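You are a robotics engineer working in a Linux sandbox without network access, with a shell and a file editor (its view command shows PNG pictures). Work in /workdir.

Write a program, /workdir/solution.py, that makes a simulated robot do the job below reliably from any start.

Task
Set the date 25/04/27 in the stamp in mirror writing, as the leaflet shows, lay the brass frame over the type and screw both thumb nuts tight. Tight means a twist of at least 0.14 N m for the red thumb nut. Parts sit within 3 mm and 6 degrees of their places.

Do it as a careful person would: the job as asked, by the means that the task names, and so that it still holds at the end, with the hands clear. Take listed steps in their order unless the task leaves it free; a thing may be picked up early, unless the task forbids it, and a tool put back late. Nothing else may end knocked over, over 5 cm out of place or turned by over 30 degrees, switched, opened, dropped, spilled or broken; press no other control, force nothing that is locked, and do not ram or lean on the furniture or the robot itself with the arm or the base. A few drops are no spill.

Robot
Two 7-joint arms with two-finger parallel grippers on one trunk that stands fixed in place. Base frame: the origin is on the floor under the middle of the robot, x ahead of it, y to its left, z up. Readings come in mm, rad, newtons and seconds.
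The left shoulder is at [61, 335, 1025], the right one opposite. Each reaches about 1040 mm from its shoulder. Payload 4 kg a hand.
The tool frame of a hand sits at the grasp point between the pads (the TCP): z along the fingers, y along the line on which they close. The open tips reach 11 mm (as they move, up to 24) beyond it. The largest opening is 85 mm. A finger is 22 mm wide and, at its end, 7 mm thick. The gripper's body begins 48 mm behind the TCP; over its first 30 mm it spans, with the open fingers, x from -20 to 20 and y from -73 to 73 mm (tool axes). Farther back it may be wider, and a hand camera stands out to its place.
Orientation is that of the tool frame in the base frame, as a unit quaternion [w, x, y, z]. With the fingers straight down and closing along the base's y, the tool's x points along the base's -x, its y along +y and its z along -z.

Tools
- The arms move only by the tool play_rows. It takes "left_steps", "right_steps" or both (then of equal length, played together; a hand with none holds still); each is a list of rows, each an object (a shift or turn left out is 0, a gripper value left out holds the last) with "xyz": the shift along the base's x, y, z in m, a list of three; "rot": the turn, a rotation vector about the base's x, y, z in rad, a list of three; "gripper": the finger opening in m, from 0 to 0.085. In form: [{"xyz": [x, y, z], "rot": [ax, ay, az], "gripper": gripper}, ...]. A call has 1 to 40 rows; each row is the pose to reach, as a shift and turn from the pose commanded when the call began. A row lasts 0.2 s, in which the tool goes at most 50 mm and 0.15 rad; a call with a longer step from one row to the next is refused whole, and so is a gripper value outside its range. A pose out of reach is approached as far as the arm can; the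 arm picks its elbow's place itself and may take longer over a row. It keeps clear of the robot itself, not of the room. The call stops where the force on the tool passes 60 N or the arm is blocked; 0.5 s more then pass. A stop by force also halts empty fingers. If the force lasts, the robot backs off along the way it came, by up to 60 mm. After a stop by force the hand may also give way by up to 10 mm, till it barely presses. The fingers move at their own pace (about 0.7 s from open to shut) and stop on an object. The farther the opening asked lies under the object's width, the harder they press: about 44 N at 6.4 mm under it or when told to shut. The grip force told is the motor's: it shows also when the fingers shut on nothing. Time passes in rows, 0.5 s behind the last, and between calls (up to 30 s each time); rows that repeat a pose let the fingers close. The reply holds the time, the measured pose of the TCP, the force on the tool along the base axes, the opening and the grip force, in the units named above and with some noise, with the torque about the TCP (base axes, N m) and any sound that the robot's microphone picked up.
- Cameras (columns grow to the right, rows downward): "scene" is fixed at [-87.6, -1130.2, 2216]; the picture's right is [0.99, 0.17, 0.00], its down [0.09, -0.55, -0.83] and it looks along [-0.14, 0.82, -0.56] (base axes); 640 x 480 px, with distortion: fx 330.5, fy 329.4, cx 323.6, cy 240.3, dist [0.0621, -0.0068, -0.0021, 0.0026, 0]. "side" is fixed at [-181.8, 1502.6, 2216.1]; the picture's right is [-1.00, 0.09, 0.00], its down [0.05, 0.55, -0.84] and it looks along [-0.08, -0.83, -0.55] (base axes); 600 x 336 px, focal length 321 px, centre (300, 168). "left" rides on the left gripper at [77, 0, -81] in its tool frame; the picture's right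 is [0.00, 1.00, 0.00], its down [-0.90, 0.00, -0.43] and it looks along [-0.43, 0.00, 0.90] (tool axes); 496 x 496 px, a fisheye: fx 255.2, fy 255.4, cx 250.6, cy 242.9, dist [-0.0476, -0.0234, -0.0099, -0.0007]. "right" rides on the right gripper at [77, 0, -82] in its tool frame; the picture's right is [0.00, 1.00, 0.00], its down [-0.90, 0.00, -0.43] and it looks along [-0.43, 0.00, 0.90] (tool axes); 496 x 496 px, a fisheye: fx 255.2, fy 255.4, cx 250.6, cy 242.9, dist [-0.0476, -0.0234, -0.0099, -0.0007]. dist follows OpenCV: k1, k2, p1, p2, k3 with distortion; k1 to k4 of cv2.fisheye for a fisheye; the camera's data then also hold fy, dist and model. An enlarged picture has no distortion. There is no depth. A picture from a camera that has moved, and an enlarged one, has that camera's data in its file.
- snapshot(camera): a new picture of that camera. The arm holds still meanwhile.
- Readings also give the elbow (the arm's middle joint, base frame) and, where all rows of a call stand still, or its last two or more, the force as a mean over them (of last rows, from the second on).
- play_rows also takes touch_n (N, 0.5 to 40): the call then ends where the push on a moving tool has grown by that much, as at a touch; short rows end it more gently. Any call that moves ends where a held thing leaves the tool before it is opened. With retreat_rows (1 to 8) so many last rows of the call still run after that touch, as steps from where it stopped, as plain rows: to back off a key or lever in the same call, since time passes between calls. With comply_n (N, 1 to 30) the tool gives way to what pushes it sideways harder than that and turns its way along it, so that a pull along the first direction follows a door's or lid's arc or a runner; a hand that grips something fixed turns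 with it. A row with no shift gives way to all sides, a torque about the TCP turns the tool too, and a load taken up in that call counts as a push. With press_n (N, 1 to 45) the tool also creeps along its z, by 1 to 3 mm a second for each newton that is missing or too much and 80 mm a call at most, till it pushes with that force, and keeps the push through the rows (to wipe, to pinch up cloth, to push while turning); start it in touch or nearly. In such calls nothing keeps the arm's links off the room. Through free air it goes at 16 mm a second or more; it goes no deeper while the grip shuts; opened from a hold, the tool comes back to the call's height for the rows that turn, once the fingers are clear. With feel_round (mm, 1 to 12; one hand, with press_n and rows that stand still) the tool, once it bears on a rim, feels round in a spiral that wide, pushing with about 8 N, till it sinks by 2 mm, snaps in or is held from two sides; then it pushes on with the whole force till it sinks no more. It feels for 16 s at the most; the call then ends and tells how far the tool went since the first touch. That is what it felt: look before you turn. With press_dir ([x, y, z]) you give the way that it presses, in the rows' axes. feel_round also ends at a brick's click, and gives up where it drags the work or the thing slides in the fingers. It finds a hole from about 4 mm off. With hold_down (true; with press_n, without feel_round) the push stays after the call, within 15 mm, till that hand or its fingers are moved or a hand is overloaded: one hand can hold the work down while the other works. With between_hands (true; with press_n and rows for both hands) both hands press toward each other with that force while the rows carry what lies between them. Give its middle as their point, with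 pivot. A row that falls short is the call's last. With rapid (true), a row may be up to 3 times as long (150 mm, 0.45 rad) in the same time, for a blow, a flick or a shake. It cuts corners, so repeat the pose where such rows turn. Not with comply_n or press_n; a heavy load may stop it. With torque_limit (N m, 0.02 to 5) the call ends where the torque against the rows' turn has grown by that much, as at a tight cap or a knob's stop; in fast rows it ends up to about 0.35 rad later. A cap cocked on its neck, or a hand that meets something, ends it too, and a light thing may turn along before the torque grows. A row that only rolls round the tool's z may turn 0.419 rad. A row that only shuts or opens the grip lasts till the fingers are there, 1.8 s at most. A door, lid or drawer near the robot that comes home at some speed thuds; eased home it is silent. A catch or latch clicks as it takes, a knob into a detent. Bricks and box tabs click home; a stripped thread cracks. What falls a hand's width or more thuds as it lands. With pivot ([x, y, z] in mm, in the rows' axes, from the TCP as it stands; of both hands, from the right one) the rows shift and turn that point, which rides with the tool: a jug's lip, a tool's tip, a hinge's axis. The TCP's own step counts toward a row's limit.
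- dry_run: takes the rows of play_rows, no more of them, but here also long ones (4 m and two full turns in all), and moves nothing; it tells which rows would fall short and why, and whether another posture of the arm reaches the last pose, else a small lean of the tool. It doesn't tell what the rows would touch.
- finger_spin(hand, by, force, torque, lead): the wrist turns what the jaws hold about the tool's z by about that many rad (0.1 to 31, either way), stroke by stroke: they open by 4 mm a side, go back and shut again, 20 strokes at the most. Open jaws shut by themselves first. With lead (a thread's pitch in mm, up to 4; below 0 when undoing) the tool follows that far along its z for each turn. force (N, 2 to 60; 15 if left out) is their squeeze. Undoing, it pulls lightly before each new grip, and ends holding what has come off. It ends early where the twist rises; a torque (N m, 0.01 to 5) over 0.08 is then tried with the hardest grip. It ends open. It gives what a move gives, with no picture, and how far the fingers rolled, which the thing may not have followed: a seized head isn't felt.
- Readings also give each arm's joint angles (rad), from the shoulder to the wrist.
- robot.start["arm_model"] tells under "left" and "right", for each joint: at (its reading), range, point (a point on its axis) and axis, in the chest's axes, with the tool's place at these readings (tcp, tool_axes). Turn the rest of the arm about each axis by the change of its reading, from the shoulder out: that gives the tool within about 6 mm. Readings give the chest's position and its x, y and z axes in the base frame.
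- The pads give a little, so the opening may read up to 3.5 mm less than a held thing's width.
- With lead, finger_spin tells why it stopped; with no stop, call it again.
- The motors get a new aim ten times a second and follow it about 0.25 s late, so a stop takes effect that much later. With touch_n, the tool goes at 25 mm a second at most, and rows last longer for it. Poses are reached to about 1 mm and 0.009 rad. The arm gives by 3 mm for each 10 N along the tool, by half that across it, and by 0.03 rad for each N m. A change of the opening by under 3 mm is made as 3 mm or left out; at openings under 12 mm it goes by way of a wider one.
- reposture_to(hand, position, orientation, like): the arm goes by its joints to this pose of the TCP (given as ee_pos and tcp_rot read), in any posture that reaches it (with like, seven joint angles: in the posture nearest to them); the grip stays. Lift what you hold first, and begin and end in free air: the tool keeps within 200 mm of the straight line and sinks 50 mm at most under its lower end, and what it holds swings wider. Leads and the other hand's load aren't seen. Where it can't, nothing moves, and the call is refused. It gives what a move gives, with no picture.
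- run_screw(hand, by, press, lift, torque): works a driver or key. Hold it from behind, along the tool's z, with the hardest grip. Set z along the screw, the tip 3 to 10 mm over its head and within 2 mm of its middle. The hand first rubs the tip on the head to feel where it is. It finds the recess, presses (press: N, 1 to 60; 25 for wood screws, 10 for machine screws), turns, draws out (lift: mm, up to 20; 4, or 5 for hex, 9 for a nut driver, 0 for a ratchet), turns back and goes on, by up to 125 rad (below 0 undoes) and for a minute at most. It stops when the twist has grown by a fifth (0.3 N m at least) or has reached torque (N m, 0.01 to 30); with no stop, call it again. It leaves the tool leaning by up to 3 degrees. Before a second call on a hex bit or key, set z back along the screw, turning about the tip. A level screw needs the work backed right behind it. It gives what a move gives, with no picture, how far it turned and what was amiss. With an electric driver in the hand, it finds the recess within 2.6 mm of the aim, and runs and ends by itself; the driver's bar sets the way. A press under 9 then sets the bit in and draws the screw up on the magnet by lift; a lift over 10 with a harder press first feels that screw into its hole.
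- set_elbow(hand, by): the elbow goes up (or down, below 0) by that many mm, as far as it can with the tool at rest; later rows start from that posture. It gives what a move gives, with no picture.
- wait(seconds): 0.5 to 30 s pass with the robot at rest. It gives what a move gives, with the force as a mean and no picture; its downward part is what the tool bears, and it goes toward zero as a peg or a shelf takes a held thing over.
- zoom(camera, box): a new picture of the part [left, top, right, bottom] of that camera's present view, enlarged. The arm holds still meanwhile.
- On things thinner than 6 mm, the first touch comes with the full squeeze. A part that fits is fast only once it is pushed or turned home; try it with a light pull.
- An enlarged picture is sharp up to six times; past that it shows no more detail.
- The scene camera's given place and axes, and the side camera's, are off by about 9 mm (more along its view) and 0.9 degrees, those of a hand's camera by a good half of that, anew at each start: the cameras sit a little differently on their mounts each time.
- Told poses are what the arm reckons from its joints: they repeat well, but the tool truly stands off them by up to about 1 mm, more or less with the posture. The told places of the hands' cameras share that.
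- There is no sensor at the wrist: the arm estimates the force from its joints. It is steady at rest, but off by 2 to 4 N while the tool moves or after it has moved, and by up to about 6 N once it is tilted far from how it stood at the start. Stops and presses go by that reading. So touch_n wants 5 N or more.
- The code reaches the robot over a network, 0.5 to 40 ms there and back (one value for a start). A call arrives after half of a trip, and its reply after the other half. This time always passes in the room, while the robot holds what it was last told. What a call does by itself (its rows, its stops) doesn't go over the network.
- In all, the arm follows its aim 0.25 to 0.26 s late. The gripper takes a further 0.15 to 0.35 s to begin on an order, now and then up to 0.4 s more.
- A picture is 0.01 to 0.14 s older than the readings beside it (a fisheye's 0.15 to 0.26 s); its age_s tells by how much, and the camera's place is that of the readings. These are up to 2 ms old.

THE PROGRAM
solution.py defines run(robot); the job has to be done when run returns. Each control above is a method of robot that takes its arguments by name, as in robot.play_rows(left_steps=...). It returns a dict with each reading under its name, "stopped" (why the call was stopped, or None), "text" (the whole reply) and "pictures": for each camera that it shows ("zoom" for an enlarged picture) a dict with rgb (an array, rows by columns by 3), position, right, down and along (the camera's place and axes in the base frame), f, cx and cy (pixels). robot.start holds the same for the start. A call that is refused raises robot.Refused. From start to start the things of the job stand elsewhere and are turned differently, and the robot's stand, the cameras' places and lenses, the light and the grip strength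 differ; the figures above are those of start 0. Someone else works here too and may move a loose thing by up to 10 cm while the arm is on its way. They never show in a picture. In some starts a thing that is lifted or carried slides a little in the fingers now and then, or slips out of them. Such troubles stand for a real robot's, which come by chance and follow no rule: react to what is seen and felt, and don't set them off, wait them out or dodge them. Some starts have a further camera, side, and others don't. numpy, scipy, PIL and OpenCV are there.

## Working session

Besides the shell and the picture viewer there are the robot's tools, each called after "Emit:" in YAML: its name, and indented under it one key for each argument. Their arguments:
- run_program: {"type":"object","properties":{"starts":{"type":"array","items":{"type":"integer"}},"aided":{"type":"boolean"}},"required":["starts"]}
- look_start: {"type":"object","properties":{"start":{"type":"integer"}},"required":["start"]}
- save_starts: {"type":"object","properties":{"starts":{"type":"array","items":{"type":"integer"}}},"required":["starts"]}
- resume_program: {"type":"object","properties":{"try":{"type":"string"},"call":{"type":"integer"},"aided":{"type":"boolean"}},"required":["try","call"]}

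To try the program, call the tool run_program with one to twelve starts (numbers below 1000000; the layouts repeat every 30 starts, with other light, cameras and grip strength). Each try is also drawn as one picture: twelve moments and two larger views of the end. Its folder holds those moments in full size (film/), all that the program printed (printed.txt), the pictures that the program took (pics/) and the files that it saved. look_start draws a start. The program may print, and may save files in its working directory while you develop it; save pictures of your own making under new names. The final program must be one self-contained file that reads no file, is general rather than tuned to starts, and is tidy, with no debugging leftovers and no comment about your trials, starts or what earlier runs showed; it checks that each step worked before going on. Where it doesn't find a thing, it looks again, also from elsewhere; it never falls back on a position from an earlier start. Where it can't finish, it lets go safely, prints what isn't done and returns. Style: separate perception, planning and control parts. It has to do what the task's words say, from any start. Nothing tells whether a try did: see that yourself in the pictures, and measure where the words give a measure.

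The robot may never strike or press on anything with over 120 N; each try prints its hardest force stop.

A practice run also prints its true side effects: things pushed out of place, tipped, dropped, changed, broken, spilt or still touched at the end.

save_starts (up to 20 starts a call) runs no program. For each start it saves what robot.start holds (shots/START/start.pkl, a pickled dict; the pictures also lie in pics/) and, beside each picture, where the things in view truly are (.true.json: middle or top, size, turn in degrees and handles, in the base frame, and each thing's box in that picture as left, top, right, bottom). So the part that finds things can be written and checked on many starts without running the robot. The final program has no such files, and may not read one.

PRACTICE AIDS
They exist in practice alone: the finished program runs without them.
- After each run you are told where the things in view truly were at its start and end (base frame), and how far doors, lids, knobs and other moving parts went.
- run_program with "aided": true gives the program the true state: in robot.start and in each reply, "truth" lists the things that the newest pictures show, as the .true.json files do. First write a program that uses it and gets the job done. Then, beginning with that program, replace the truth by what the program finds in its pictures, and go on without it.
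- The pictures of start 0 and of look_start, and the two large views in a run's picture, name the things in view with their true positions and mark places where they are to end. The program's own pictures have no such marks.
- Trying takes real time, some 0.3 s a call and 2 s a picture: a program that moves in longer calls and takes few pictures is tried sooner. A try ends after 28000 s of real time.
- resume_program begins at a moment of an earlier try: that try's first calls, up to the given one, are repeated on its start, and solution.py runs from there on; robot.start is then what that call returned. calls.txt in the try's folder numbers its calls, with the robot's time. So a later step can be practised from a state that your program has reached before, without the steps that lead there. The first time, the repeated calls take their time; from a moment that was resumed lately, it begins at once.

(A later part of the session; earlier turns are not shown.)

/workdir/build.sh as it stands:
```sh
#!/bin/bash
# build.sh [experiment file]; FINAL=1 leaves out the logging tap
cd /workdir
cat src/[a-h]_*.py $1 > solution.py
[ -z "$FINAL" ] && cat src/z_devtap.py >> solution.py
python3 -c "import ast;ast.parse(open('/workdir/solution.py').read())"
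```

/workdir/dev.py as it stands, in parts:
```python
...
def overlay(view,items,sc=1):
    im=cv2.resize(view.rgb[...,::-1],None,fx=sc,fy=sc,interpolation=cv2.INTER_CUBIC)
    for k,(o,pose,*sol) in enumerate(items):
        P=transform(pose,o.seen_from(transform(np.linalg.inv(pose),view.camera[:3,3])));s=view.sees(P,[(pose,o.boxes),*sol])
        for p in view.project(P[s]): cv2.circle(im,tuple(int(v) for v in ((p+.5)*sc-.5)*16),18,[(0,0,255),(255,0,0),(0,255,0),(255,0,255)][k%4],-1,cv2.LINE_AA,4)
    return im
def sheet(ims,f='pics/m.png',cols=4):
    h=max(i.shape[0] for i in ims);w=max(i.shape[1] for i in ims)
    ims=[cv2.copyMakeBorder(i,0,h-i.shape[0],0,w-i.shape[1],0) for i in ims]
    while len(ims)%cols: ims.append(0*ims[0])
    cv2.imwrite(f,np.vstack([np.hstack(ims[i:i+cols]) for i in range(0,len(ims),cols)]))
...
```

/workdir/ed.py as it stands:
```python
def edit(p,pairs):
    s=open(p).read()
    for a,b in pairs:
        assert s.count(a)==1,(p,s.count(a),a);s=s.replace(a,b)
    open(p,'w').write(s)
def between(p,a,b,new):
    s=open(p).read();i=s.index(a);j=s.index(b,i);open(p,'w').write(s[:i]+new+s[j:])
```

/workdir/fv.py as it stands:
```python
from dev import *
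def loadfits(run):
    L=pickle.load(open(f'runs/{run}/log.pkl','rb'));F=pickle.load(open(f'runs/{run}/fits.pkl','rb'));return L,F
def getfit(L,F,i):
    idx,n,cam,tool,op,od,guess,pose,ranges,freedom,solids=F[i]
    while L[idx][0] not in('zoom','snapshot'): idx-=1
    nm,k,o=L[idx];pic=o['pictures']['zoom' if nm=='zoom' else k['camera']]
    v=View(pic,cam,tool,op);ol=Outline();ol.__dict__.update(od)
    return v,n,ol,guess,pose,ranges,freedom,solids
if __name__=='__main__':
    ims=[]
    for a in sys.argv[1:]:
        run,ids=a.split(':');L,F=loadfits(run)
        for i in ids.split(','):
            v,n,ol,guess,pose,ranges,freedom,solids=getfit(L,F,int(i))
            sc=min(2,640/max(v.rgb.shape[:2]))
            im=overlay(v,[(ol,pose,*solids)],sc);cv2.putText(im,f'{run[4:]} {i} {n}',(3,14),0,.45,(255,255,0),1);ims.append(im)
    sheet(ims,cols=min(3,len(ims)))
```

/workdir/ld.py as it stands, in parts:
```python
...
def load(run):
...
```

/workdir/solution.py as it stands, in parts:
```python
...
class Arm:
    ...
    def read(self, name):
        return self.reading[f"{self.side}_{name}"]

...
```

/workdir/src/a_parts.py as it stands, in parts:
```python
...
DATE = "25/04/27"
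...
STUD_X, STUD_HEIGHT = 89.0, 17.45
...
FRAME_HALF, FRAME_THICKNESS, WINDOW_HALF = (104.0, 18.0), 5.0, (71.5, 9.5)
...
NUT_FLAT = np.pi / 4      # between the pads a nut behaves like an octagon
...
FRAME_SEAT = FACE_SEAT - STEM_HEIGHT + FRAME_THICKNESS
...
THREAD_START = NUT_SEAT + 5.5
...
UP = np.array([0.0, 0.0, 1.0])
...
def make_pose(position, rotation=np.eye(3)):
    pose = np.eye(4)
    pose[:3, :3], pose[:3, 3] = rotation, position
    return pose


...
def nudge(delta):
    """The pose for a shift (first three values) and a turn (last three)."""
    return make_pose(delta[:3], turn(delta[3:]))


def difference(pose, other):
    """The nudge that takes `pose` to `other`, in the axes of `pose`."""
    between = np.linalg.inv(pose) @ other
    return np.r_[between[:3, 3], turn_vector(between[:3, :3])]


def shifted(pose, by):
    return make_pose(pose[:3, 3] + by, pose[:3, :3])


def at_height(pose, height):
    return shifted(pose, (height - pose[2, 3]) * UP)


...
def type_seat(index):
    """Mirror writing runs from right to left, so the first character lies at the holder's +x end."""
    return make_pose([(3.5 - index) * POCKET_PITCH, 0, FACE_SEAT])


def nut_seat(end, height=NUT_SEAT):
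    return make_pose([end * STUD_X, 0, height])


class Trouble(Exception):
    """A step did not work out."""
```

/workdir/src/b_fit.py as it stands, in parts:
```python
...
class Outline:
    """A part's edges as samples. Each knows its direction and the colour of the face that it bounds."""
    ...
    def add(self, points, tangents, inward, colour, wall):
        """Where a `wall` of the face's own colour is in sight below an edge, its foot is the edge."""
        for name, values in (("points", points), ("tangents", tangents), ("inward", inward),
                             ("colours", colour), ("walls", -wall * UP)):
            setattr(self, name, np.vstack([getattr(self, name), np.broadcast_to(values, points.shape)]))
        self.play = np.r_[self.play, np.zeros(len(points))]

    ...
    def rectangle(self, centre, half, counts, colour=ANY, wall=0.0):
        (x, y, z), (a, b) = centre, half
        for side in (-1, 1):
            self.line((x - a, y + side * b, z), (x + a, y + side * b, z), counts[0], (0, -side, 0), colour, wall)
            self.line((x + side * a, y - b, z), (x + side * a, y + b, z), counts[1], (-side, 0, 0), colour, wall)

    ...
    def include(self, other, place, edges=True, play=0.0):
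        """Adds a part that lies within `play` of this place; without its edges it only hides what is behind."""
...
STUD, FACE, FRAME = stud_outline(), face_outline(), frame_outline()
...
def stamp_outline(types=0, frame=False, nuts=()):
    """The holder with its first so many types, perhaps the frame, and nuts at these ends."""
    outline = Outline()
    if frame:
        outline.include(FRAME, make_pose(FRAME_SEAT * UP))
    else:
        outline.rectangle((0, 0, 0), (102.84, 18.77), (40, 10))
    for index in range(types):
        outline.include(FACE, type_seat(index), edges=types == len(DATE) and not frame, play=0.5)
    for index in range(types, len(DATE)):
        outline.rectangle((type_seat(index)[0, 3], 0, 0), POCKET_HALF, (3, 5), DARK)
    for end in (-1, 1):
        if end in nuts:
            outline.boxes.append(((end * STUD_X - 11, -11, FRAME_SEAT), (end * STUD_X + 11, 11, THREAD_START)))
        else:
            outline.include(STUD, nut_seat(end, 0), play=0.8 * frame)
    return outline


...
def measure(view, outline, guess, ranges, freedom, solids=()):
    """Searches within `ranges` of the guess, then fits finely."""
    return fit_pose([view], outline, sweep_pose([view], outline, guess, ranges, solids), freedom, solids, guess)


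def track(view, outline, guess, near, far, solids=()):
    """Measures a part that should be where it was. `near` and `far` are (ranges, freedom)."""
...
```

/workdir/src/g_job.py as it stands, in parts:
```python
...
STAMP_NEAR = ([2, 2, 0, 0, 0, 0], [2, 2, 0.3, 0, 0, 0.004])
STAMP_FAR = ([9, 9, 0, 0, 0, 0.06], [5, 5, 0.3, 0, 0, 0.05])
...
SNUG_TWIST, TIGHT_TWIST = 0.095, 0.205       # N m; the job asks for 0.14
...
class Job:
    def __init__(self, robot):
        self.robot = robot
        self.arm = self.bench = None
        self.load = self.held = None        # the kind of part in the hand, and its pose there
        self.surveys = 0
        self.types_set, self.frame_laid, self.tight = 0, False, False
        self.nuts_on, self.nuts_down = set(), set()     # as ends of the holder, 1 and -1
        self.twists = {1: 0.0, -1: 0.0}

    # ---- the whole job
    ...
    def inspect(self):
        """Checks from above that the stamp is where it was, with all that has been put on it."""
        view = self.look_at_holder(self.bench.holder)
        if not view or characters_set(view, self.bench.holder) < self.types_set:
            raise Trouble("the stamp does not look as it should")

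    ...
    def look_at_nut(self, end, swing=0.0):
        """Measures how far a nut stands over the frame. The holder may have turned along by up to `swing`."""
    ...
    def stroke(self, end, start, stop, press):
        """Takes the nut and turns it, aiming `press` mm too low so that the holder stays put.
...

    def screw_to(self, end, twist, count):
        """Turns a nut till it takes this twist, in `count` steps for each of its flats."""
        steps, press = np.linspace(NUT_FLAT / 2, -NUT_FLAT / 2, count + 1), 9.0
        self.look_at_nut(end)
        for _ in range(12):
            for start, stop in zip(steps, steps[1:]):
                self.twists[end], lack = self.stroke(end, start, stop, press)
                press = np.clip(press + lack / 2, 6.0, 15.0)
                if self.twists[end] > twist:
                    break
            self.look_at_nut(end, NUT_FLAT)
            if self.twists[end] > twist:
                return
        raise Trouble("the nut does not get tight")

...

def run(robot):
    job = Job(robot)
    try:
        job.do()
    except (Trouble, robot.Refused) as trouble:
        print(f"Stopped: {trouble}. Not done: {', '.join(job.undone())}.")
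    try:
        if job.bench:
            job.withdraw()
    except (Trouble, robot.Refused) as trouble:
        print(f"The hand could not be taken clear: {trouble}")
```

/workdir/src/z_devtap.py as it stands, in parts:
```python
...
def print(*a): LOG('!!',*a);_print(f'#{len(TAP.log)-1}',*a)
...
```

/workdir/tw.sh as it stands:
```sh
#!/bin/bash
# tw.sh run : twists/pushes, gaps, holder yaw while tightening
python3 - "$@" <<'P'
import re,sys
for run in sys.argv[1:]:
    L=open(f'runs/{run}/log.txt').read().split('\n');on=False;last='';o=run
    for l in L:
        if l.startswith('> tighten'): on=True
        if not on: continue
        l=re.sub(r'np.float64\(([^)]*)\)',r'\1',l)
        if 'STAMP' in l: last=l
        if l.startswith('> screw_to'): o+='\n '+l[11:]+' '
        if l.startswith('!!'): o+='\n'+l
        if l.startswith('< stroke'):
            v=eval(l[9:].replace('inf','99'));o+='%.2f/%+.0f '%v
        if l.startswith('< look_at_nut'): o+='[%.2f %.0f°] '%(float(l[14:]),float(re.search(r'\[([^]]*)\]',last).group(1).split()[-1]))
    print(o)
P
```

```bash
cd /workdir && for r in 015_start70 016_start80 016_start81; do echo $r; grep -A8 '^> look_at_holder' runs/$r/log.txt | grep STAMP | cut -c1-140; done; cat > t28.py <<'E'
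from fv import *
L,F=loadfits('018_start62')
v,n,ol,guess,pose,ranges,freedom,solids=getfit(L,F,324)
g=shifted(guess,-2*UP)
f=measure(v,ol,g,ranges,freedom);f=measure(v,ol,f.pose,np.divide(ranges,4),[5,5,3,0,0,.05])
im=overlay(v,[(ol,f.pose)],3);print(im.shape)
h,w=im.shape[:2];im=im[:,w//2-330:w//2+330]
sheet([im[:h//2],im[h//2:2*(h//2)]],cols=2)
E
python3 t28.py; cat dev.py
```

```text
015_start70
    fit264 STAMP [ 606.92 -478.33  755.66    0.      0.   -129.3 ] d [-0.61  0.83  0.29  0.    0.   -0.31] q=0.54 n=166
    fit265 STAMP [ 606.73 -478.19  755.61    0.      0.   -128.98] d [ 0.01 -0.24 -0.05  0.   -0.    0.32] q=0.75 n=166
016_start80
    fit0 STAMP [ 659.68 -379.29  753.55    0.      0.   -143.07] d [-0.02 -0.43 -0.05  0.    0.    0.06] q=0.97 n=250
    fit1 STAMP [ 659.69 -379.3   753.53    0.      0.   -143.07] d [ 0.    0.01 -0.02  0.    0.   -0.  ] q=0.98 n=250
    fit46 STAMP [ 660.29 -379.16  753.93    0.      0.   -143.03] d [-0.45  0.06 -0.45 -0.    0.   -0.09] q=0.91 n=362
    fit47 STAMP [ 660.12 -379.27  753.62    0.      0.   -143.03] d [ 0.2  -0.01 -0.31 -0.    0.    0.  ] q=0.92 n=362
    fit51 STAMP [ 660.18 -379.36  753.56    0.      0.   -143.15] d [ 0.    0.11 -0.06  0.    0.   -0.12] q=0.74 n=208
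    fit52 STAMP [ 660.21 -379.39  753.48    0.      0.   -143.16] d [-0.01  0.04 -0.07  0.    0.   -0.  ] q=0.78 n=208
    fit389 STAMP [ 655.81 -336.99  755.23   -0.      0.   -170.15] d [ 1.54 -1.08 -0.14 -0.   -0.   -0.52] q=0.58 n=166
    fit390 STAMP [ 655.98 -337.98  755.32   -0.      0.   -170.07] d [ 0.01  1.    0.09  0.   -0.    0.09] q=0.42 n=166
    fit391 STAMP [ 656.01 -337.18  753.43   -0.      0.   -170.06] d [-0.67 -0.02 -0.06 -0.    0.   -0.86] q=0.62 n=166
    fit392 STAMP [ 656.07 -337.53  753.31   -0.      0.   -169.8 ] d [ 0.    0.36 -0.12 -0.    0.    0.27] q=0.62 n=166
    fit549 STAMP [ 673.42 -277.87  754.05    0.     -0.    153.52] d [ 0.74 -0.83 -0.21 -0.   -0.   -0.01] q=0.61 n=166
    fit550 STAMP [ 673.46 -277.87  753.84    0.     -0.    153.51] d [-0.03 -0.02 -0.2  -0.   -0.   -0.01] q=0.64 n=166
016_start81
    fit0 STAMP [ 757.47  317.57  753.63    0.      0.   -107.34] d [0.25 0.33 0.03 0.   0.   0.84] q=0.99 n=250
    fit1 STAMP [ 757.48  317.57  753.65    0.      0.   -107.34] d [-0.    0.01  0.02  0.    0.    0.  ] q=1.00 n=250
    fit3 STAMP [ 738.94  315.05  753.47    0.      0.   -107.32] d [-0.5   0.58 -0.18  0.    0.    0.02] q=1.00 n=250
    fit4 STAMP [ 738.94  315.05  753.45    0.      0.   -107.32] d [ 0.01 -0.   -0.02  0.    0.    0.  ] q=1.00 n=250
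    fit47 STAMP [ 739.21  315.29  754.09   -0.      0.   -107.54] d [-0.   -0.54 -0.3  -0.    0.   -0.3 ] q=0.92 n=362
    fit48 STAMP [ 739.2   315.22  753.96   -0.      0.   -107.54] d [ 0.07  0.02 -0.13 -0.    0.   -0.  ] q=0.92 n=362
    fit52 STAMP [ 739.77  314.98  753.82   -0.      0.   -107.65] d [ 0.06  0.62 -0.14  0.    0.   -0.11] q=0.82 n=207
    fit53 STAMP [ 739.77  314.98  753.79   -0.      0.   -107.65] d [-0.   -0.   -0.03  0.    0.    0.  ] q=0.84 n=207
    fit364 STAMP [ 718.6   317.87  753.19   -0.      0.   -122.14] d [-2.79  0.66 -0.19 -0.    0.   -0.45] q=0.77 n=166
    fit365 STAMP [ 718.34  317.47  752.96   -0.      0.   -122.14] d [ 0.48 -0.01 -0.23 -0.    0.    0.  ] q=0.73 n=166
(1488, 1488, 3)
import numpy as np,pickle,cv2,glob,sys
np.set_printoptions(suppress=True,linewidth=200,precision=2)
for f in sorted(glob.glob('/workdir/src/[a-h]_*.py')): exec(compile(open(f).read(),f,'exec'))
def told(p): return make_pose(p['position'],np.array([p['right'],p['down'],p['along']]).T)
def zview(n,run,opening=85.2,corr=np.eye(4)):
    d=pickle.load(open(f'{run}/z_{n}.pkl','rb'));tool=make_pose(d['p'],d['R'])
    return View(d['pic'],tool@corr@np.linalg.inv(tool)@told(d['pic']),tool,opening)
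def overlay(view,items,sc=1):
    im=cv2.resize(view.rgb[...,::-1],None,fx=sc,fy=sc,interpolation=cv2.INTER_CUBIC)
    for k,(o,pose,*sol) in enumerate(items):
        P=transform(pose,o.seen_from(transform(np.linalg.inv(pose),view.camera[:3,3])));s=view.sees(P,[(pose,o.boxes),*sol])
        for p in view.project(P[s]): cv2.circle(im,tuple(int(v) for v in ((p+.5)*sc-.5)*16),18,[(0,0,255),(255,0,0),(0,255,0),(255,0,255)][k%4],-1,cv2.LINE_AA,4)
    return im
def sheet(ims,f='pics/m.png',cols=4):
    h=max(i.shape[0] for i in ims);w=max(i.shape[1] for i in ims)
    ims=[cv2.copyMakeBorder(i,0,h-i.shape[0],0,w-i.shape[1],0) for i in ims]
    while len(ims)%cols: ims.append(0*ims[0])
    cv2.imwrite(f,np.vstack([np.hstack(ims[i:i+cols]) for i in range(0,len(ims),cols)]))
def show(p): return np.r_[p[:3,3],np.degrees(Rotation.from_matrix(p[:3,:3]).as_euler('xyz'))]
```

View /workdir/pics/m.png

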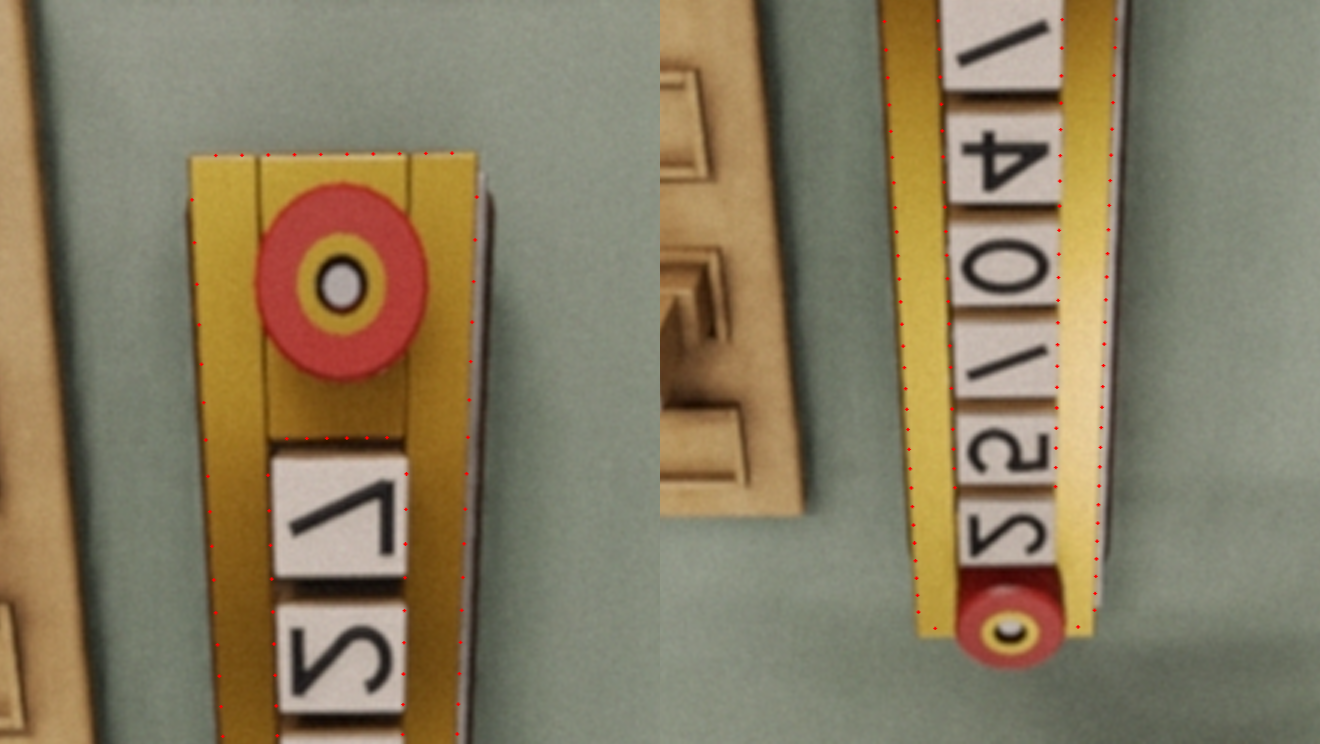

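```bash
cd /workdir && cat > t29.py <<'E'
from fv import *
def new_outline(nuts,faceplay=.5,fplay=.6,cnt=(30,10)):
    outline=Outline()
    fr=Outline(FRAME.boxes)
    for z in (0,.3-FRAME_THICKNESS): fr.rectangle((0,0,z),(103.7,17.75),cnt)
    outline.include(fr,make_pose(FRAME_SEAT*UP),play=fplay)
    for i in range(8): outline.include(FACE,type_seat(i),play=faceplay)
    for end in(-1,1):
        if end in nuts: outline.boxes.append(((end*STUD_X-11,-11,FRAME_SEAT),(end*STUD_X+11,11,THREAD_START)))
        else: outline.include(STUD,nut_seat(end,0))
    return outline
rng=np.random.default_rng(0)
for run in sys.argv[1:]:
    L,F=loadfits(run);seen=set();rows=[]
    zs=[f[7][2,3] for f in F if f[1]=='STAMP'];z=zs[1] if len(F[0][5]['points'])>240 else 753.5
    for i in range(len(F)-1,-1,-1):
        if F[i][1]!='STAMP' or F[i][0] in seen: continue
        seen.add(F[i][0]);od=F[i][5]
        if not any(abs(b[0][0]+103.4)<.01 for b in od['boxes']): continue
        nuts=[e for e in(-1,1) if any(b[0][0]==e*STUD_X-11 for b in od['boxes'])]
        v,n,ol,guess,pose,ranges,freedom,solids=getfit(L,F,i)
        wide=v.camera[2,3]-pose[2,3]>150
        if not wide and len(nuts)==2 and rng.random()<.5: continue
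        res=[]
        for o in(ol,new_outline(nuts)):
            P=[];Q=[]
            for dx,dy in((0,0),(1.8,.7),(-1.8,-.7)):
                g=at_height(pose,z)@nudge(np.array([dx,dy,0,0,0,0]))
                if wide:
                    f=measure(v,o,g,*STAMP_FAR);f=measure(v,o,f.pose,np.divide(STAMP_FAR[0],4),STAMP_FAR[1])
                else: f=track(v,o,g,STAMP_NEAR,STAMP_FAR,solids)
                P.append(difference(pose,f.pose));Q.append(f.quality)
            P=np.array(P);res.append('x %5.1f±%.1f y %5.1f±%.1f q %.2f n%3d'%(P[0,0],np.ptp(P[:,0]),P[0,1],np.ptp(P[:,1]),min(Q),f.count))
        rows.append(f'{run} {i:4d} {"WIDE" if wide else "near"} {len(nuts)} '+' | '.join(res))
    print('\n'.join(rows[::-1]))
E
time python3 t29.py 018_start62 016_start80 016_start81 015_start70
```

```text
018_start62   21 near 2 x   1.0±2.0 y  -0.3±0.0 q 1.00 n 25 | x   1.1±0.2 y   0.1±0.7 q 1.00 n 40
018_start62   41 near 2 x   1.1±2.1 y  -0.3±0.0 q 0.95 n 25 | x   1.2±0.3 y   0.1±0.6 q 1.00 n 40
018_start62   81 near 2 x   1.0±2.1 y  -0.1±0.1 q 0.96 n 25 | x   1.1±0.1 y   0.2±0.8 q 1.00 n 39
018_start62  121 near 2 x   1.0±2.1 y  -0.2±0.1 q 1.00 n 25 | x   1.1±0.0 y   0.2±0.7 q 1.00 n 41
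018_start62  161 near 2 x   1.0±2.1 y  -0.1±0.0 q 1.00 n 25 | x   1.1±0.1 y   0.1±0.7 q 1.00 n 39
018_start62  166 near 2 x  -1.1±2.2 y   0.3±0.3 q 0.92 n 26 | x  -1.2±0.5 y   0.0±0.0 q 0.91 n 43
018_start62  186 near 2 x  -1.0±0.8 y   0.1±0.4 q 0.88 n 25 | x  -2.8±0.6 y   7.9±7.3 q 0.82 n 40
018_start62  206 near 2 x  -1.0±0.8 y  -0.0±0.1 q 0.85 n 26 | x  -3.2±0.3 y   0.1±0.7 q 0.95 n 40
018_start62  226 near 2 x  -1.0±0.8 y   0.2±0.3 q 0.91 n 23 | x  -3.4±0.6 y   1.5±7.1 q 0.78 n 35
018_start62  233 near 2 x   1.1±2.0 y  -0.2±0.5 q 0.85 n 27 | x   1.1±0.1 y   0.1±0.5 q 1.00 n 47
018_start62  253 near 2 x   0.9±2.1 y   0.3±0.2 q 1.00 n 26 | x   1.0±0.0 y   0.3±0.0 q 1.00 n 41
018_start62  320 near 2 x  -0.9±0.7 y   0.1±0.1 q 1.00 n 22 | x  -2.8±0.0 y   1.0±7.3 q 0.77 n 38
018_start62  325 WIDE 2 x  -1.1±0.0 y  -0.9±0.1 q 0.66 n166 | x  -1.0±0.0 y  -0.6±0.0 q 0.94 n372
016_start80   52 WIDE 0 x   0.0±0.0 y  -0.1±0.0 q 0.71 n208 | x   0.1±0.0 y  -0.2±0.0 q 0.93 n404
016_start80   55 WIDE 0 x  -0.1±0.0 y   0.4±0.0 q 0.81 n 62 | x   0.0±0.1 y   0.2±0.0 q 0.93 n 86
016_start80   58 near 1 x  -0.1±0.2 y   0.0±0.0 q 0.92 n 38 | x   0.3±0.0 y   0.2±0.0 q 1.00 n 78
016_start80   63 near 1 x  -0.1±0.2 y  -0.0±0.0 q 0.97 n 38 | x   0.3±0.0 y  -0.0±0.0 q 1.00 n 80
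016_start80   68 near 1 x  -0.1±0.1 y  -0.0±0.0 q 0.97 n 38 | x   0.3±0.0 y  -0.1±0.0 q 1.00 n 80
016_start80   74 WIDE 1 x   0.5±7.6 y   0.7±0.3 q 0.64 n 66 | x   0.2±0.0 y   0.2±0.0 q 0.70 n 84
016_start80   92 near 2 x  -0.1±0.0 y  -0.1±0.0 q 0.95 n 22 | x   0.0±0.0 y  -0.4±0.0 q 1.00 n 38
016_start80  132 near 2 x  -0.1±0.0 y  -0.0±0.4 q 0.96 n 23 | x   0.0±0.0 y   0.2±0.0 q 1.00 n 39
016_start80  152 near 2 x  -0.1±0.1 y   0.0±0.5 q 0.96 n 22 | x  -0.1±0.0 y  -0.2±0.0 q 1.00 n 38
016_start80  192 near 2 x  -0.3±0.5 y  -0.1±0.1 q 1.00 n 22 | x  -0.3±0.0 y  -0.3±0.0 q 1.00 n 42
016_start80  217 near 2 x  -0.2±0.1 y   0.0±0.0 q 0.98 n 42 | x   0.0±0.0 y   0.1±0.0 q 1.00 n 78
016_start80  279 near 2 x   0.5±0.1 y   0.1±0.1 q 0.83 n 42 | x   1.3±0.7 y   1.0±0.0 q 0.95 n 80
016_start80  304 near 2 x   0.4±2.1 y   0.3±0.1 q 0.92 n 28 | x   0.6±0.1 y   0.7±0.6 q 1.00 n 51
016_start80  333 near 2 x   0.7±0.3 y  -0.1±1.5 q 0.70 n 43 | x   1.2±0.8 y  -0.2±0.1 q 0.94 n 80
016_start80  338 near 2 x   0.8±2.2 y   0.2±0.1 q 0.91 n 26 | x   0.9±0.0 y   0.3±0.1 q 1.00 n 38
016_start80  385 near 2 x   1.1±0.3 y  -0.3±0.8 q 0.76 n 42 | x   1.8±0.1 y   0.1±0.6 q 1.00 n 78
016_start80  390 WIDE 2 x  -0.3±0.0 y  -0.7±0.0 q 0.67 n166 | x   0.1±0.0 y  -0.3±0.0 q 0.92 n372
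016_start80  392 WIDE 2 x  -0.0±0.0 y  -0.0±0.1 q 0.61 n166 | x   0.3±0.0 y   0.3±0.0 q 0.92 n342
016_start80  394 near 2 x  -0.1±0.0 y  -0.0±0.1 q 0.87 n 23 | x  -0.4±0.1 y   0.1±0.0 q 1.00 n 38
016_start80  443 near 2 x   0.2±0.3 y   0.0±0.4 q 0.82 n 40 | x   1.1±0.6 y   0.6±0.0 q 1.00 n 80
016_start80  448 near 2 x   0.3±0.1 y  -0.5±0.4 q 0.90 n 30 | x   0.1±0.0 y   0.2±0.0 q 1.00 n 39
016_start80  468 near 2 x   0.1±2.6 y   0.1±0.1 q 1.00 n 27 | x  -0.1±0.1 y   0.3±0.0 q 1.00 n 51
016_start80  473 near 2 x   0.3±0.1 y  -0.9±0.0 q 0.85 n 40 | x   0.9±0.4 y   0.2±0.0 q 1.00 n 80
016_start80  493 near 2 x   0.3±0.4 y  -0.0±0.8 q 0.88 n 43 | x   1.1±0.5 y   0.2±0.0 q 1.00 n 80
016_start80  520 near 2 x   0.4±3.8 y   0.1±0.0 q 1.00 n 32 | x   2.5±0.3 y   0.2±0.2 q 1.00 n 49
016_start80  525 near 2 x   0.4±0.0 y  -0.0±0.0 q 0.90 n 42 | x   1.3±0.7 y   0.1±0.0 q 0.91 n 88
016_start80  545 near 2 x   0.3±0.1 y   0.0±0.0 q 0.90 n 41 | x   1.2±0.6 y   0.2±0.0 q 1.00 n 80
016_start80  550 WIDE 2 x  -0.1±0.0 y  -0.0±0.0 q 0.69 n166 | x   0.2±0.0 y   0.4±0.0 q 0.95 n372
016_start81   53 WIDE 0 x  -0.0±0.3 y   0.0±0.0 q 0.81 n207 | x  -0.4±0.0 y   0.0±0.0 q 0.97 n374
016_start81   57 WIDE 0 x   0.0±0.1 y  -0.7±3.7 q 0.66 n 59 | x   0.2±0.0 y   0.7±0.0 q 0.78 n 86
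016_start81   60 near 1 x  -0.1±0.0 y  -0.0±0.1 q 1.00 n 30 | x  -0.1±0.0 y   0.2±0.0 q 1.00 n 48
016_start81   65 near 1 x  -0.0±0.0 y   0.0±0.2 q 0.91 n 23 | x  -0.0±0.0 y   0.4±0.0 q 1.00 n 44
016_start81   70 near 1 x   0.3±0.1 y   0.0±0.0 q 1.00 n 22 | x   0.2±0.0 y   0.8±0.0 q 1.00 n 43
016_start81   77 WIDE 1 x  -0.2±3.9 y  -0.1±0.6 q 0.81 n 63 | x   0.1±0.0 y   0.2±0.0 q 0.94 n100
016_start81   80 near 2 x   0.5±0.5 y  -0.0±0.2 q 0.97 n 39 | x  -0.5±0.0 y   0.2±0.0 q 1.00 n 88
016_start81   95 near 2 x   0.2±0.1 y   0.0±0.0 q 1.00 n 42 | x  -0.9±0.0 y   0.4±0.0 q 1.00 n 87
016_start81  135 near 2 x   0.2±0.4 y  -0.0±0.1 q 0.97 n 39 | x  -1.0±0.0 y   0.5±0.2 q 0.99 n 79
016_start81  155 near 2 x   0.2±0.1 y   0.0±0.0 q 0.86 n 42 | x  -0.7±0.0 y   0.5±0.0 q 1.00 n 81
016_start81  200 near 2 x   0.6±0.6 y   0.2±0.3 q 0.91 n 23 | x   0.5±0.0 y   0.3±0.0 q 1.00 n 43
016_start81  240 near 2 x   0.5±0.5 y   0.1±0.0 q 0.95 n 22 | x   0.5±0.0 y   1.0±0.3 q 1.00 n 40
016_start81  265 near 2 x   0.4±0.0 y   0.0±0.0 q 0.98 n 42 | x  -0.8±0.0 y   0.7±0.0 q 0.99 n 87
016_start81  340 near 2 x   0.1±3.8 y   0.1±0.1 q 0.88 n 31 | x  -2.2±0.1 y   0.7±1.1 q 1.00 n 45
016_start81  365 WIDE 2 x  -0.2±0.2 y   0.0±0.0 q 0.74 n166 | x  -1.6±0.0 y   0.6±0.0 q 0.97 n342
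015_start70    3 near 2 x   0.2±0.0 y  -0.0±0.0 q 0.83 n 42 | x   0.4±0.0 y  -0.4±0.0 q 1.00 n 78
015_start70    8 near 2 x   0.3±0.2 y   0.1±0.0 q 0.95 n 43 | x   0.5±0.0 y  -0.4±0.0 q 1.00 n 88
015_start70   13 near 2 x   0.4±0.0 y   0.2±0.0 q 1.00 n 30 | x   0.4±0.0 y   0.1±0.0 q 1.00 n 43
015_start70   53 near 2 x   0.3±0.0 y   0.0±0.0 q 0.97 n 30 | x   0.4±0.0 y   0.3±0.0 q 1.00 n 46
015_start70   73 near 2 x   0.4±0.1 y  -0.1±0.5 q 0.97 n 30 | x   0.4±0.0 y   0.2±0.0 q 1.00 n 43
015_start70   93 near 2 x   0.2±0.0 y   0.1±0.0 q 0.97 n 30 | x   0.3±0.0 y   0.0±0.0 q 1.00 n 43
015_start70  118 near 2 x   0.6±0.1 y   0.5±0.0 q 0.90 n 42 | x   0.5±0.3 y   1.1±0.0 q 0.97 n 89
015_start70  138 near 2 x   0.7±0.0 y   0.5±0.0 q 0.86 n 42 | x   0.7±0.5 y   1.1±0.0 q 0.98 n 89
015_start70  158 near 2 x   0.8±0.1 y   0.4±0.0 q 0.88 n 42 | x   0.8±0.4 y   1.0±0.0 q 0.98 n 89
015_start70  183 near 2 x   0.7±2.2 y  -0.0±0.0 q 0.97 n 33 | x   0.7±0.0 y   0.0±0.1 q 1.00 n 46
015_start70  188 near 2 x   1.0±2.7 y   0.2±0.0 q 0.78 n 40 | x   1.0±0.5 y   1.0±0.0 q 1.00 n 80
015_start70  215 near 2 x   0.8±2.0 y  -0.2±0.2 q 0.94 n 34 | x   0.9±0.1 y  -0.6±0.4 q 1.00 n 52
015_start70  240 near 2 x  -0.9±2.1 y   0.3±0.4 q 1.00 n 22 | x  -1.0±0.9 y   0.6±0.0 q 1.00 n 43
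015_start70  260 near 2 x  -0.9±2.1 y   0.3±0.1 q 0.91 n 23 | x  -1.1±0.9 y   0.6±0.1 q 1.00 n 44
015_start70  265 WIDE 2 x  -0.3±0.0 y  -0.2±0.0 q 0.73 n166 | x   0.3±0.0 y   0.1±0.0 q 0.94 n342
real	0m17.008s
user	0m27.541s
sys	0m0.730s
```

```bash
cd /workdir && for p in "0.7,0.0" "0.5,0.3"; do sed -i "s/new_outline(nuts[^)]*)):/new_outline(nuts,$p)):/" t29.py; echo $p; python3 t29.py 018_start62 016_start80 016_start81 015_start70 | awk -F'|' '{print substr($1,1,24) $2}' > /tmp/o_$p.txt; done; paste /tmp/o_0.7,0.0.txt <(cut -c25- /tmp/o_0.5,0.3.txt) | awk 'NR<=40 || /WIDE/'
```

```text
0.7,0.0
0.5,0.3  File "/workdir/t29.py", line 2
    def new_outline(nuts,0.7,0.0)):
                                 ^
SyntaxError: unmatched ')'
  File "/workdir/t29.py", line 2
    def new_outline(nuts,0.5,0.3)):
                                 ^
SyntaxError: unmatched ')'
```

```bash
cd /workdir && sed -i '2s/.*/import os\ndef new_outline(nuts,faceplay=float(os.environ["A"]),fplay=float(os.environ["B"]),cnt=(30,10)):/' t29.py; sed -i "s/for o in(ol,new_outline(nuts[^)]*)):/for o in(ol,new_outline(nuts)):/" t29.py; A=.7 B=0 python3 t29.py 018_start62 016_start80 016_start81 015_start70 | awk -F'|' '{print substr($1,1,24) $2}' > /tmp/o1.txt;  A=.5 B=0.3 python3 t29.py 018_start62 016_start80 016_start81 015_start70 | awk -F'|' '{print $2}' > /tmp/o2.txt; paste /tmp/o1.txt /tmp/o2.txt | awk 'NR<=38 || /WIDE/'
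```

```text
018_start62   21 near 2  x   1.0±0.1 y   0.0±0.4 q 0.95 n 42	 x   1.0±0.6 y   0.1±0.6 q 1.00 n 41
018_start62   41 near 2  x   1.0±0.5 y   0.1±0.4 q 0.97 n 40	 x   1.0±0.5 y   0.1±0.5 q 1.00 n 40
018_start62   81 near 2  x   1.0±0.5 y   0.1±1.0 q 0.97 n 38	 x   1.0±0.5 y   0.2±1.0 q 1.00 n 38
018_start62  121 near 2  x   1.0±0.0 y   0.2±0.5 q 0.90 n 41	 x   1.1±0.1 y   0.2±0.6 q 1.00 n 41
018_start62  161 near 2  x   1.0±0.0 y   0.1±0.7 q 0.90 n 39	 x   1.1±0.0 y   0.2±0.6 q 1.00 n 39
018_start62  166 near 2  x  -1.1±0.6 y   0.1±0.3 q 0.67 n 43	 x  -1.2±0.6 y   0.0±0.1 q 0.88 n 43
018_start62  186 near 2  x  -0.2±3.2 y   0.4±0.1 q 0.74 n 40	 x  -0.2±3.3 y   0.6±0.1 q 0.72 n 39
018_start62  206 near 2  x  -3.5±0.1 y   0.2±0.1 q 0.90 n 39	 x  -3.5±0.2 y   0.3±0.1 q 0.92 n 39
018_start62  226 near 2  x  -3.5±3.2 y   1.3±1.0 q 0.66 n 35	 x  -3.5±0.6 y   1.5±7.4 q 0.78 n 35
018_start62  233 near 2  x   1.1±0.0 y   0.1±0.4 q 1.00 n 47	 x   1.1±0.0 y   0.1±0.4 q 1.00 n 47
018_start62  253 near 2  x   1.0±0.0 y   0.2±0.1 q 0.95 n 41	 x   1.0±0.0 y   0.3±0.0 q 1.00 n 41
018_start62  320 near 2  x  -2.8±2.6 y   0.9±0.5 q 0.62 n 38	 x  -2.8±0.1 y   0.9±7.3 q 0.77 n 38
018_start62  325 WIDE 2  x  -1.0±0.0 y  -0.6±0.0 q 0.77 n372	 x  -1.0±0.0 y  -0.6±0.0 q 0.88 n372
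016_start80   52 WIDE 0  x   0.1±0.0 y  -0.2±0.0 q 0.81 n404	 x   0.1±0.0 y  -0.2±0.0 q 0.91 n404
016_start80   55 WIDE 0  x  -0.1±0.0 y   0.2±0.0 q 0.91 n 86	 x   0.0±0.0 y   0.2±0.0 q 0.93 n 86
016_start80   58 near 1  x   0.3±0.0 y   0.1±0.0 q 1.00 n 78	 x   0.4±0.0 y   0.1±0.0 q 1.00 n 78
016_start80   63 near 1  x   0.3±0.0 y  -0.0±0.0 q 0.97 n 80	 x   0.3±0.0 y  -0.1±0.0 q 1.00 n 80
016_start80   68 near 1  x   0.2±0.0 y  -0.1±0.0 q 0.99 n 80	 x   0.3±0.0 y  -0.1±0.0 q 1.00 n 80
016_start80   74 WIDE 1  x   0.2±0.1 y   0.2±0.0 q 0.71 n 84	 x   0.2±0.1 y   0.2±0.0 q 0.70 n 84
016_start80   92 near 2  x   0.0±0.0 y  -0.4±0.0 q 1.00 n 38	 x   0.0±0.0 y  -0.4±0.0 q 1.00 n 38
016_start80  132 near 2  x  -0.0±0.0 y   0.2±0.0 q 0.97 n 39	 x   0.0±0.0 y   0.2±0.0 q 1.00 n 39
016_start80  152 near 2  x  -0.1±0.0 y  -0.2±0.0 q 1.00 n 38	 x  -0.1±0.0 y  -0.2±0.0 q 1.00 n 38
016_start80  192 near 2  x  -0.3±0.0 y  -0.3±0.0 q 1.00 n 42	 x  -0.3±0.0 y  -0.3±0.0 q 1.00 n 42
016_start80  217 near 2  x   0.0±0.0 y   0.0±0.0 q 1.00 n 79	 x   0.0±0.0 y   0.1±0.0 q 1.00 n 78
016_start80  279 near 2  x   1.2±0.7 y   0.9±0.0 q 0.88 n 80	 x   1.3±0.7 y   1.0±0.0 q 0.93 n 80
016_start80  304 near 2  x   0.7±0.2 y   0.3±0.0 q 0.98 n 51	 x   0.7±0.2 y   0.4±0.2 q 1.00 n 51
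016_start80  333 near 2  x   1.2±0.7 y  -0.2±0.1 q 0.90 n 80	 x   1.2±0.8 y  -0.2±0.1 q 0.94 n 80
016_start80  338 near 2  x   0.9±0.0 y   0.3±0.3 q 1.00 n 38	 x   0.9±0.0 y   0.3±0.1 q 1.00 n 38
016_start80  385 near 2  x   1.8±0.1 y   0.0±1.0 q 0.87 n 79	 x   1.8±0.1 y   0.1±0.8 q 0.99 n 79
016_start80  390 WIDE 2  x   0.1±0.0 y  -0.3±0.0 q 0.78 n372	 x   0.1±0.0 y  -0.3±0.0 q 0.86 n372
016_start80  392 WIDE 2  x   0.3±0.1 y   0.3±0.0 q 0.80 n342	 x   0.3±0.1 y   0.3±0.0 q 0.89 n342
016_start80  394 near 2  x  -0.3±0.3 y   0.1±0.0 q 0.92 n 38	 x  -0.4±0.2 y   0.2±0.0 q 0.95 n 38
016_start80  443 near 2  x   1.1±0.5 y   0.6±0.0 q 0.88 n 80	 x   1.1±0.6 y   0.6±0.0 q 0.97 n 80
016_start80  448 near 2  x   0.1±0.1 y   0.5±0.3 q 0.72 n 39	 x   0.1±0.0 y   0.2±0.0 q 1.00 n 39
016_start80  468 near 2  x  -0.2±0.1 y   0.2±0.1 q 0.92 n 51	 x  -0.1±0.1 y   0.3±0.1 q 1.00 n 51
016_start80  473 near 2  x   0.9±0.4 y   0.2±0.0 q 0.96 n 80	 x   0.9±0.4 y   0.3±0.0 q 0.99 n 80
016_start80  493 near 2  x   1.1±0.4 y   0.2±0.0 q 0.97 n 80	 x   1.1±0.5 y   0.2±0.0 q 1.00 n 80
016_start80  520 near 2  x   2.6±0.3 y   0.1±0.1 q 0.89 n 51	 x   2.6±0.3 y   0.1±0.1 q 1.00 n 50
016_start80  550 WIDE 2  x   0.3±0.0 y   0.4±0.0 q 0.84 n372	 x   0.2±0.0 y   0.4±0.0 q 0.91 n372
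016_start81   53 WIDE 0  x  -0.4±0.0 y   0.0±0.0 q 0.89 n374	 x  -0.4±0.0 y   0.0±0.0 q 0.94 n374
016_start81   57 WIDE 0  x   0.3±0.1 y   0.6±0.1 q 0.67 n 86	 x   0.2±0.1 y   0.7±0.0 q 0.77 n 86
016_start81   77 WIDE 1  x   0.2±0.0 y   0.1±0.0 q 0.89 n 98	 x   0.2±0.0 y   0.0±0.0 q 0.91 n 98
016_start81  365 WIDE 2  x  -1.6±0.0 y   0.6±0.1 q 0.79 n342	 x  -1.6±0.0 y   0.6±0.0 q 0.91 n342
015_start70  265 WIDE 2  x   0.3±0.0 y   0.1±0.0 q 0.81 n342	 x   0.3±0.0 y   0.1±0.0 q 0.90 n342
```

```bash
cd /workdir && cat > /tmp/e.py <<'E'
from ed import *
edit('src/b_fit.py',[
('''        outline.include(FRAME, make_pose(FRAME_SEAT * UP))
''','''        rim = Outline(FRAME.boxes)      # the window's edges are not to be told from the types'
        for height in (0.0, 0.3 - FRAME_THICKNESS):
            rim.rectangle((0, 0, height), (103.7, 17.75), (30, 10))
        outline.include(rim, make_pose(FRAME_SEAT * UP), play=0.4)
'''),
("edges=types == len(DATE) and not frame, play=0.5)","edges=types == len(DATE), play=0.5)"),
("outline.include(STUD, nut_seat(end, 0), play=0.8 * frame)","outline.include(STUD, nut_seat(end, 0), play=0.4 * frame)"),
])
edit('src/g_job.py',[
("        self.twists = {1: 0.0, -1: 0.0}\n","        self.twists, self.presses = {1: 0.0, -1: 0.0}, {1: 9.0, -1: 9.0}\n"),
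])
between('src/g_job.py','    def screw_to(self','\n\ndef run(robot)','''    def turn_flat(self, end):
        """Turns a nut on by one of its flats, in steps that get smaller once it is snug."""
        steps = np.linspace(NUT_FLAT / 2, -NUT_FLAT / 2, 7 if self.twists[end] > SNUG_TWIST else 4)
        self.look_at_nut(end)
        for start, stop in zip(steps, steps[1:]):
            twist, lack = self.stroke(end, start, stop, self.presses[end])
            self.presses[end] = np.clip(self.presses[end] + lack / 2, 6.0, 15.0)
            self.twists[end] = max(self.twists[end], twist)
            if twist > TIGHT_TWIST:
                break
        self.look_at_nut(end, NUT_FLAT)

    def tighten(self):
        """Tightens the nuts by turns, so that the frame stays flat. Either only adds to the other's load."""
        for end in (-1, 1) * 16:
            if self.twists[end] <= TIGHT_TWIST:
                self.turn_flat(end)
        if min(self.twists.values()) <= TIGHT_TWIST:
            raise Trouble("a nut does not get tight")
        self.inspect()
        self.tight = True
''')
E
python3 /tmp/e.py; sed -i "s/l.startswith('> screw_to'): o+='\\\\n '+l\[11:\]/l.startswith(('> screw_to','> turn_flat')): o+='\\\\n '+l[11:]/" tw.sh; grep turn_flat tw.sh
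cat > t28.py <<'E'
from fv import *
ims=[]
for run,i,nuts in(('016_start80',74,[1]),('016_start81',57,[]),('018_start62',226,[1,-1])):
    L,F=loadfits(run)
    v,n,ol,guess,pose,ranges,freedom,solids=getfit(L,F,i)
    o=stamp_outline(8,True,nuts);f=track(v,o,at_height(pose,753.5),STAMP_NEAR,STAMP_FAR,solids);print(f.quality)
    ims.append(overlay(v,[(o,f.pose,*solids)],1.3))
sheet(ims,cols=3)
E
python3 t28.py
```

```text
        if l.startswith(('> screw_to','> turn_flat')): o+='\n '+l[11:]+' '
0.864406779661017
0.9032258064516129
0.9714285714285714
```

View /workdir/pics/m.png

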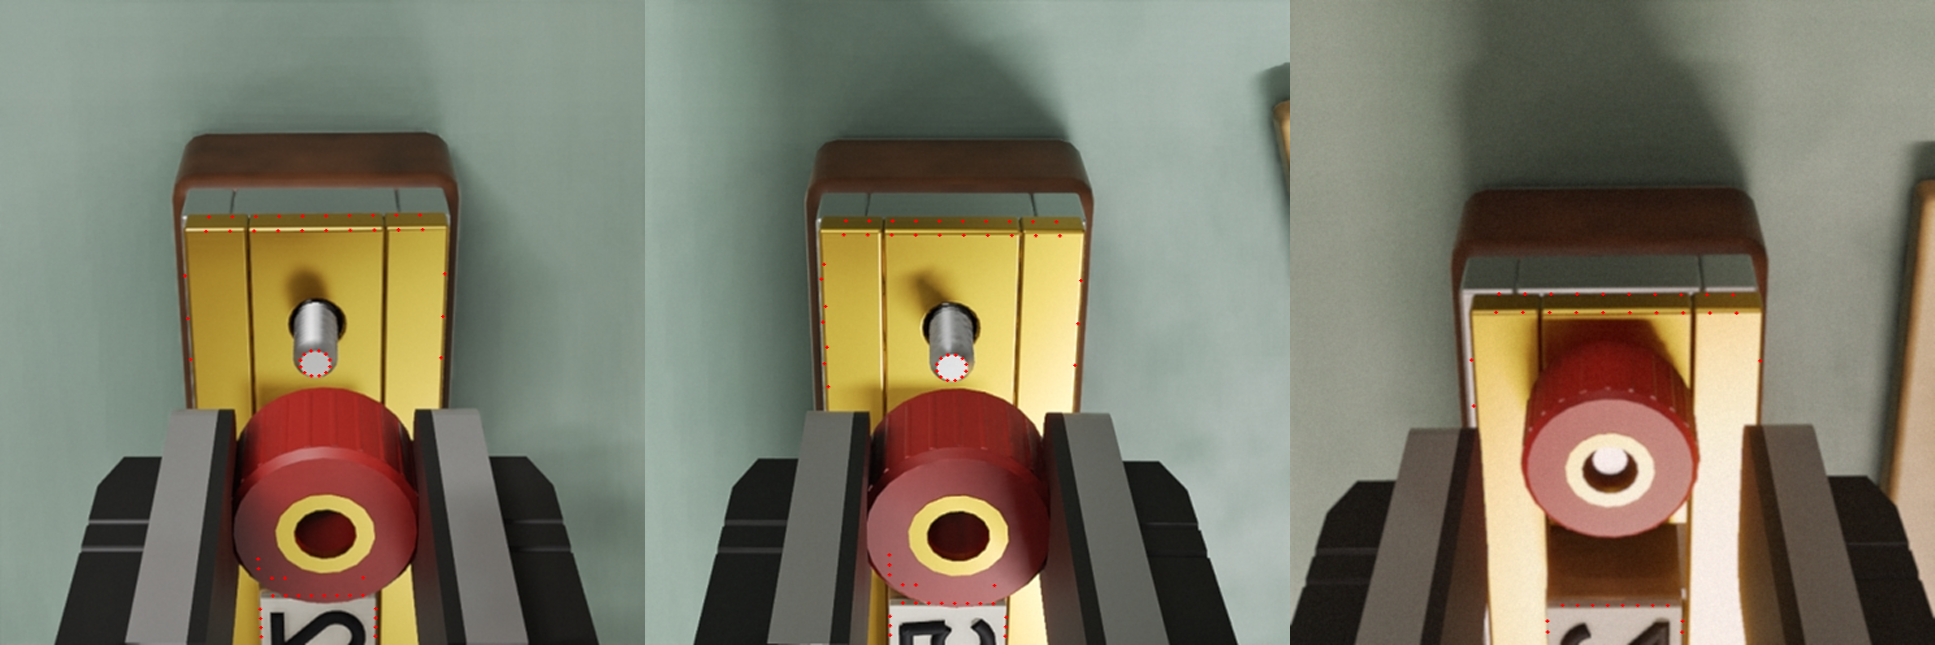

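```bash
cd /workdir && ./build.sh && python3 -c "import ast;ast.parse(open('solution.py').read())"
```

```text
(no output)
```

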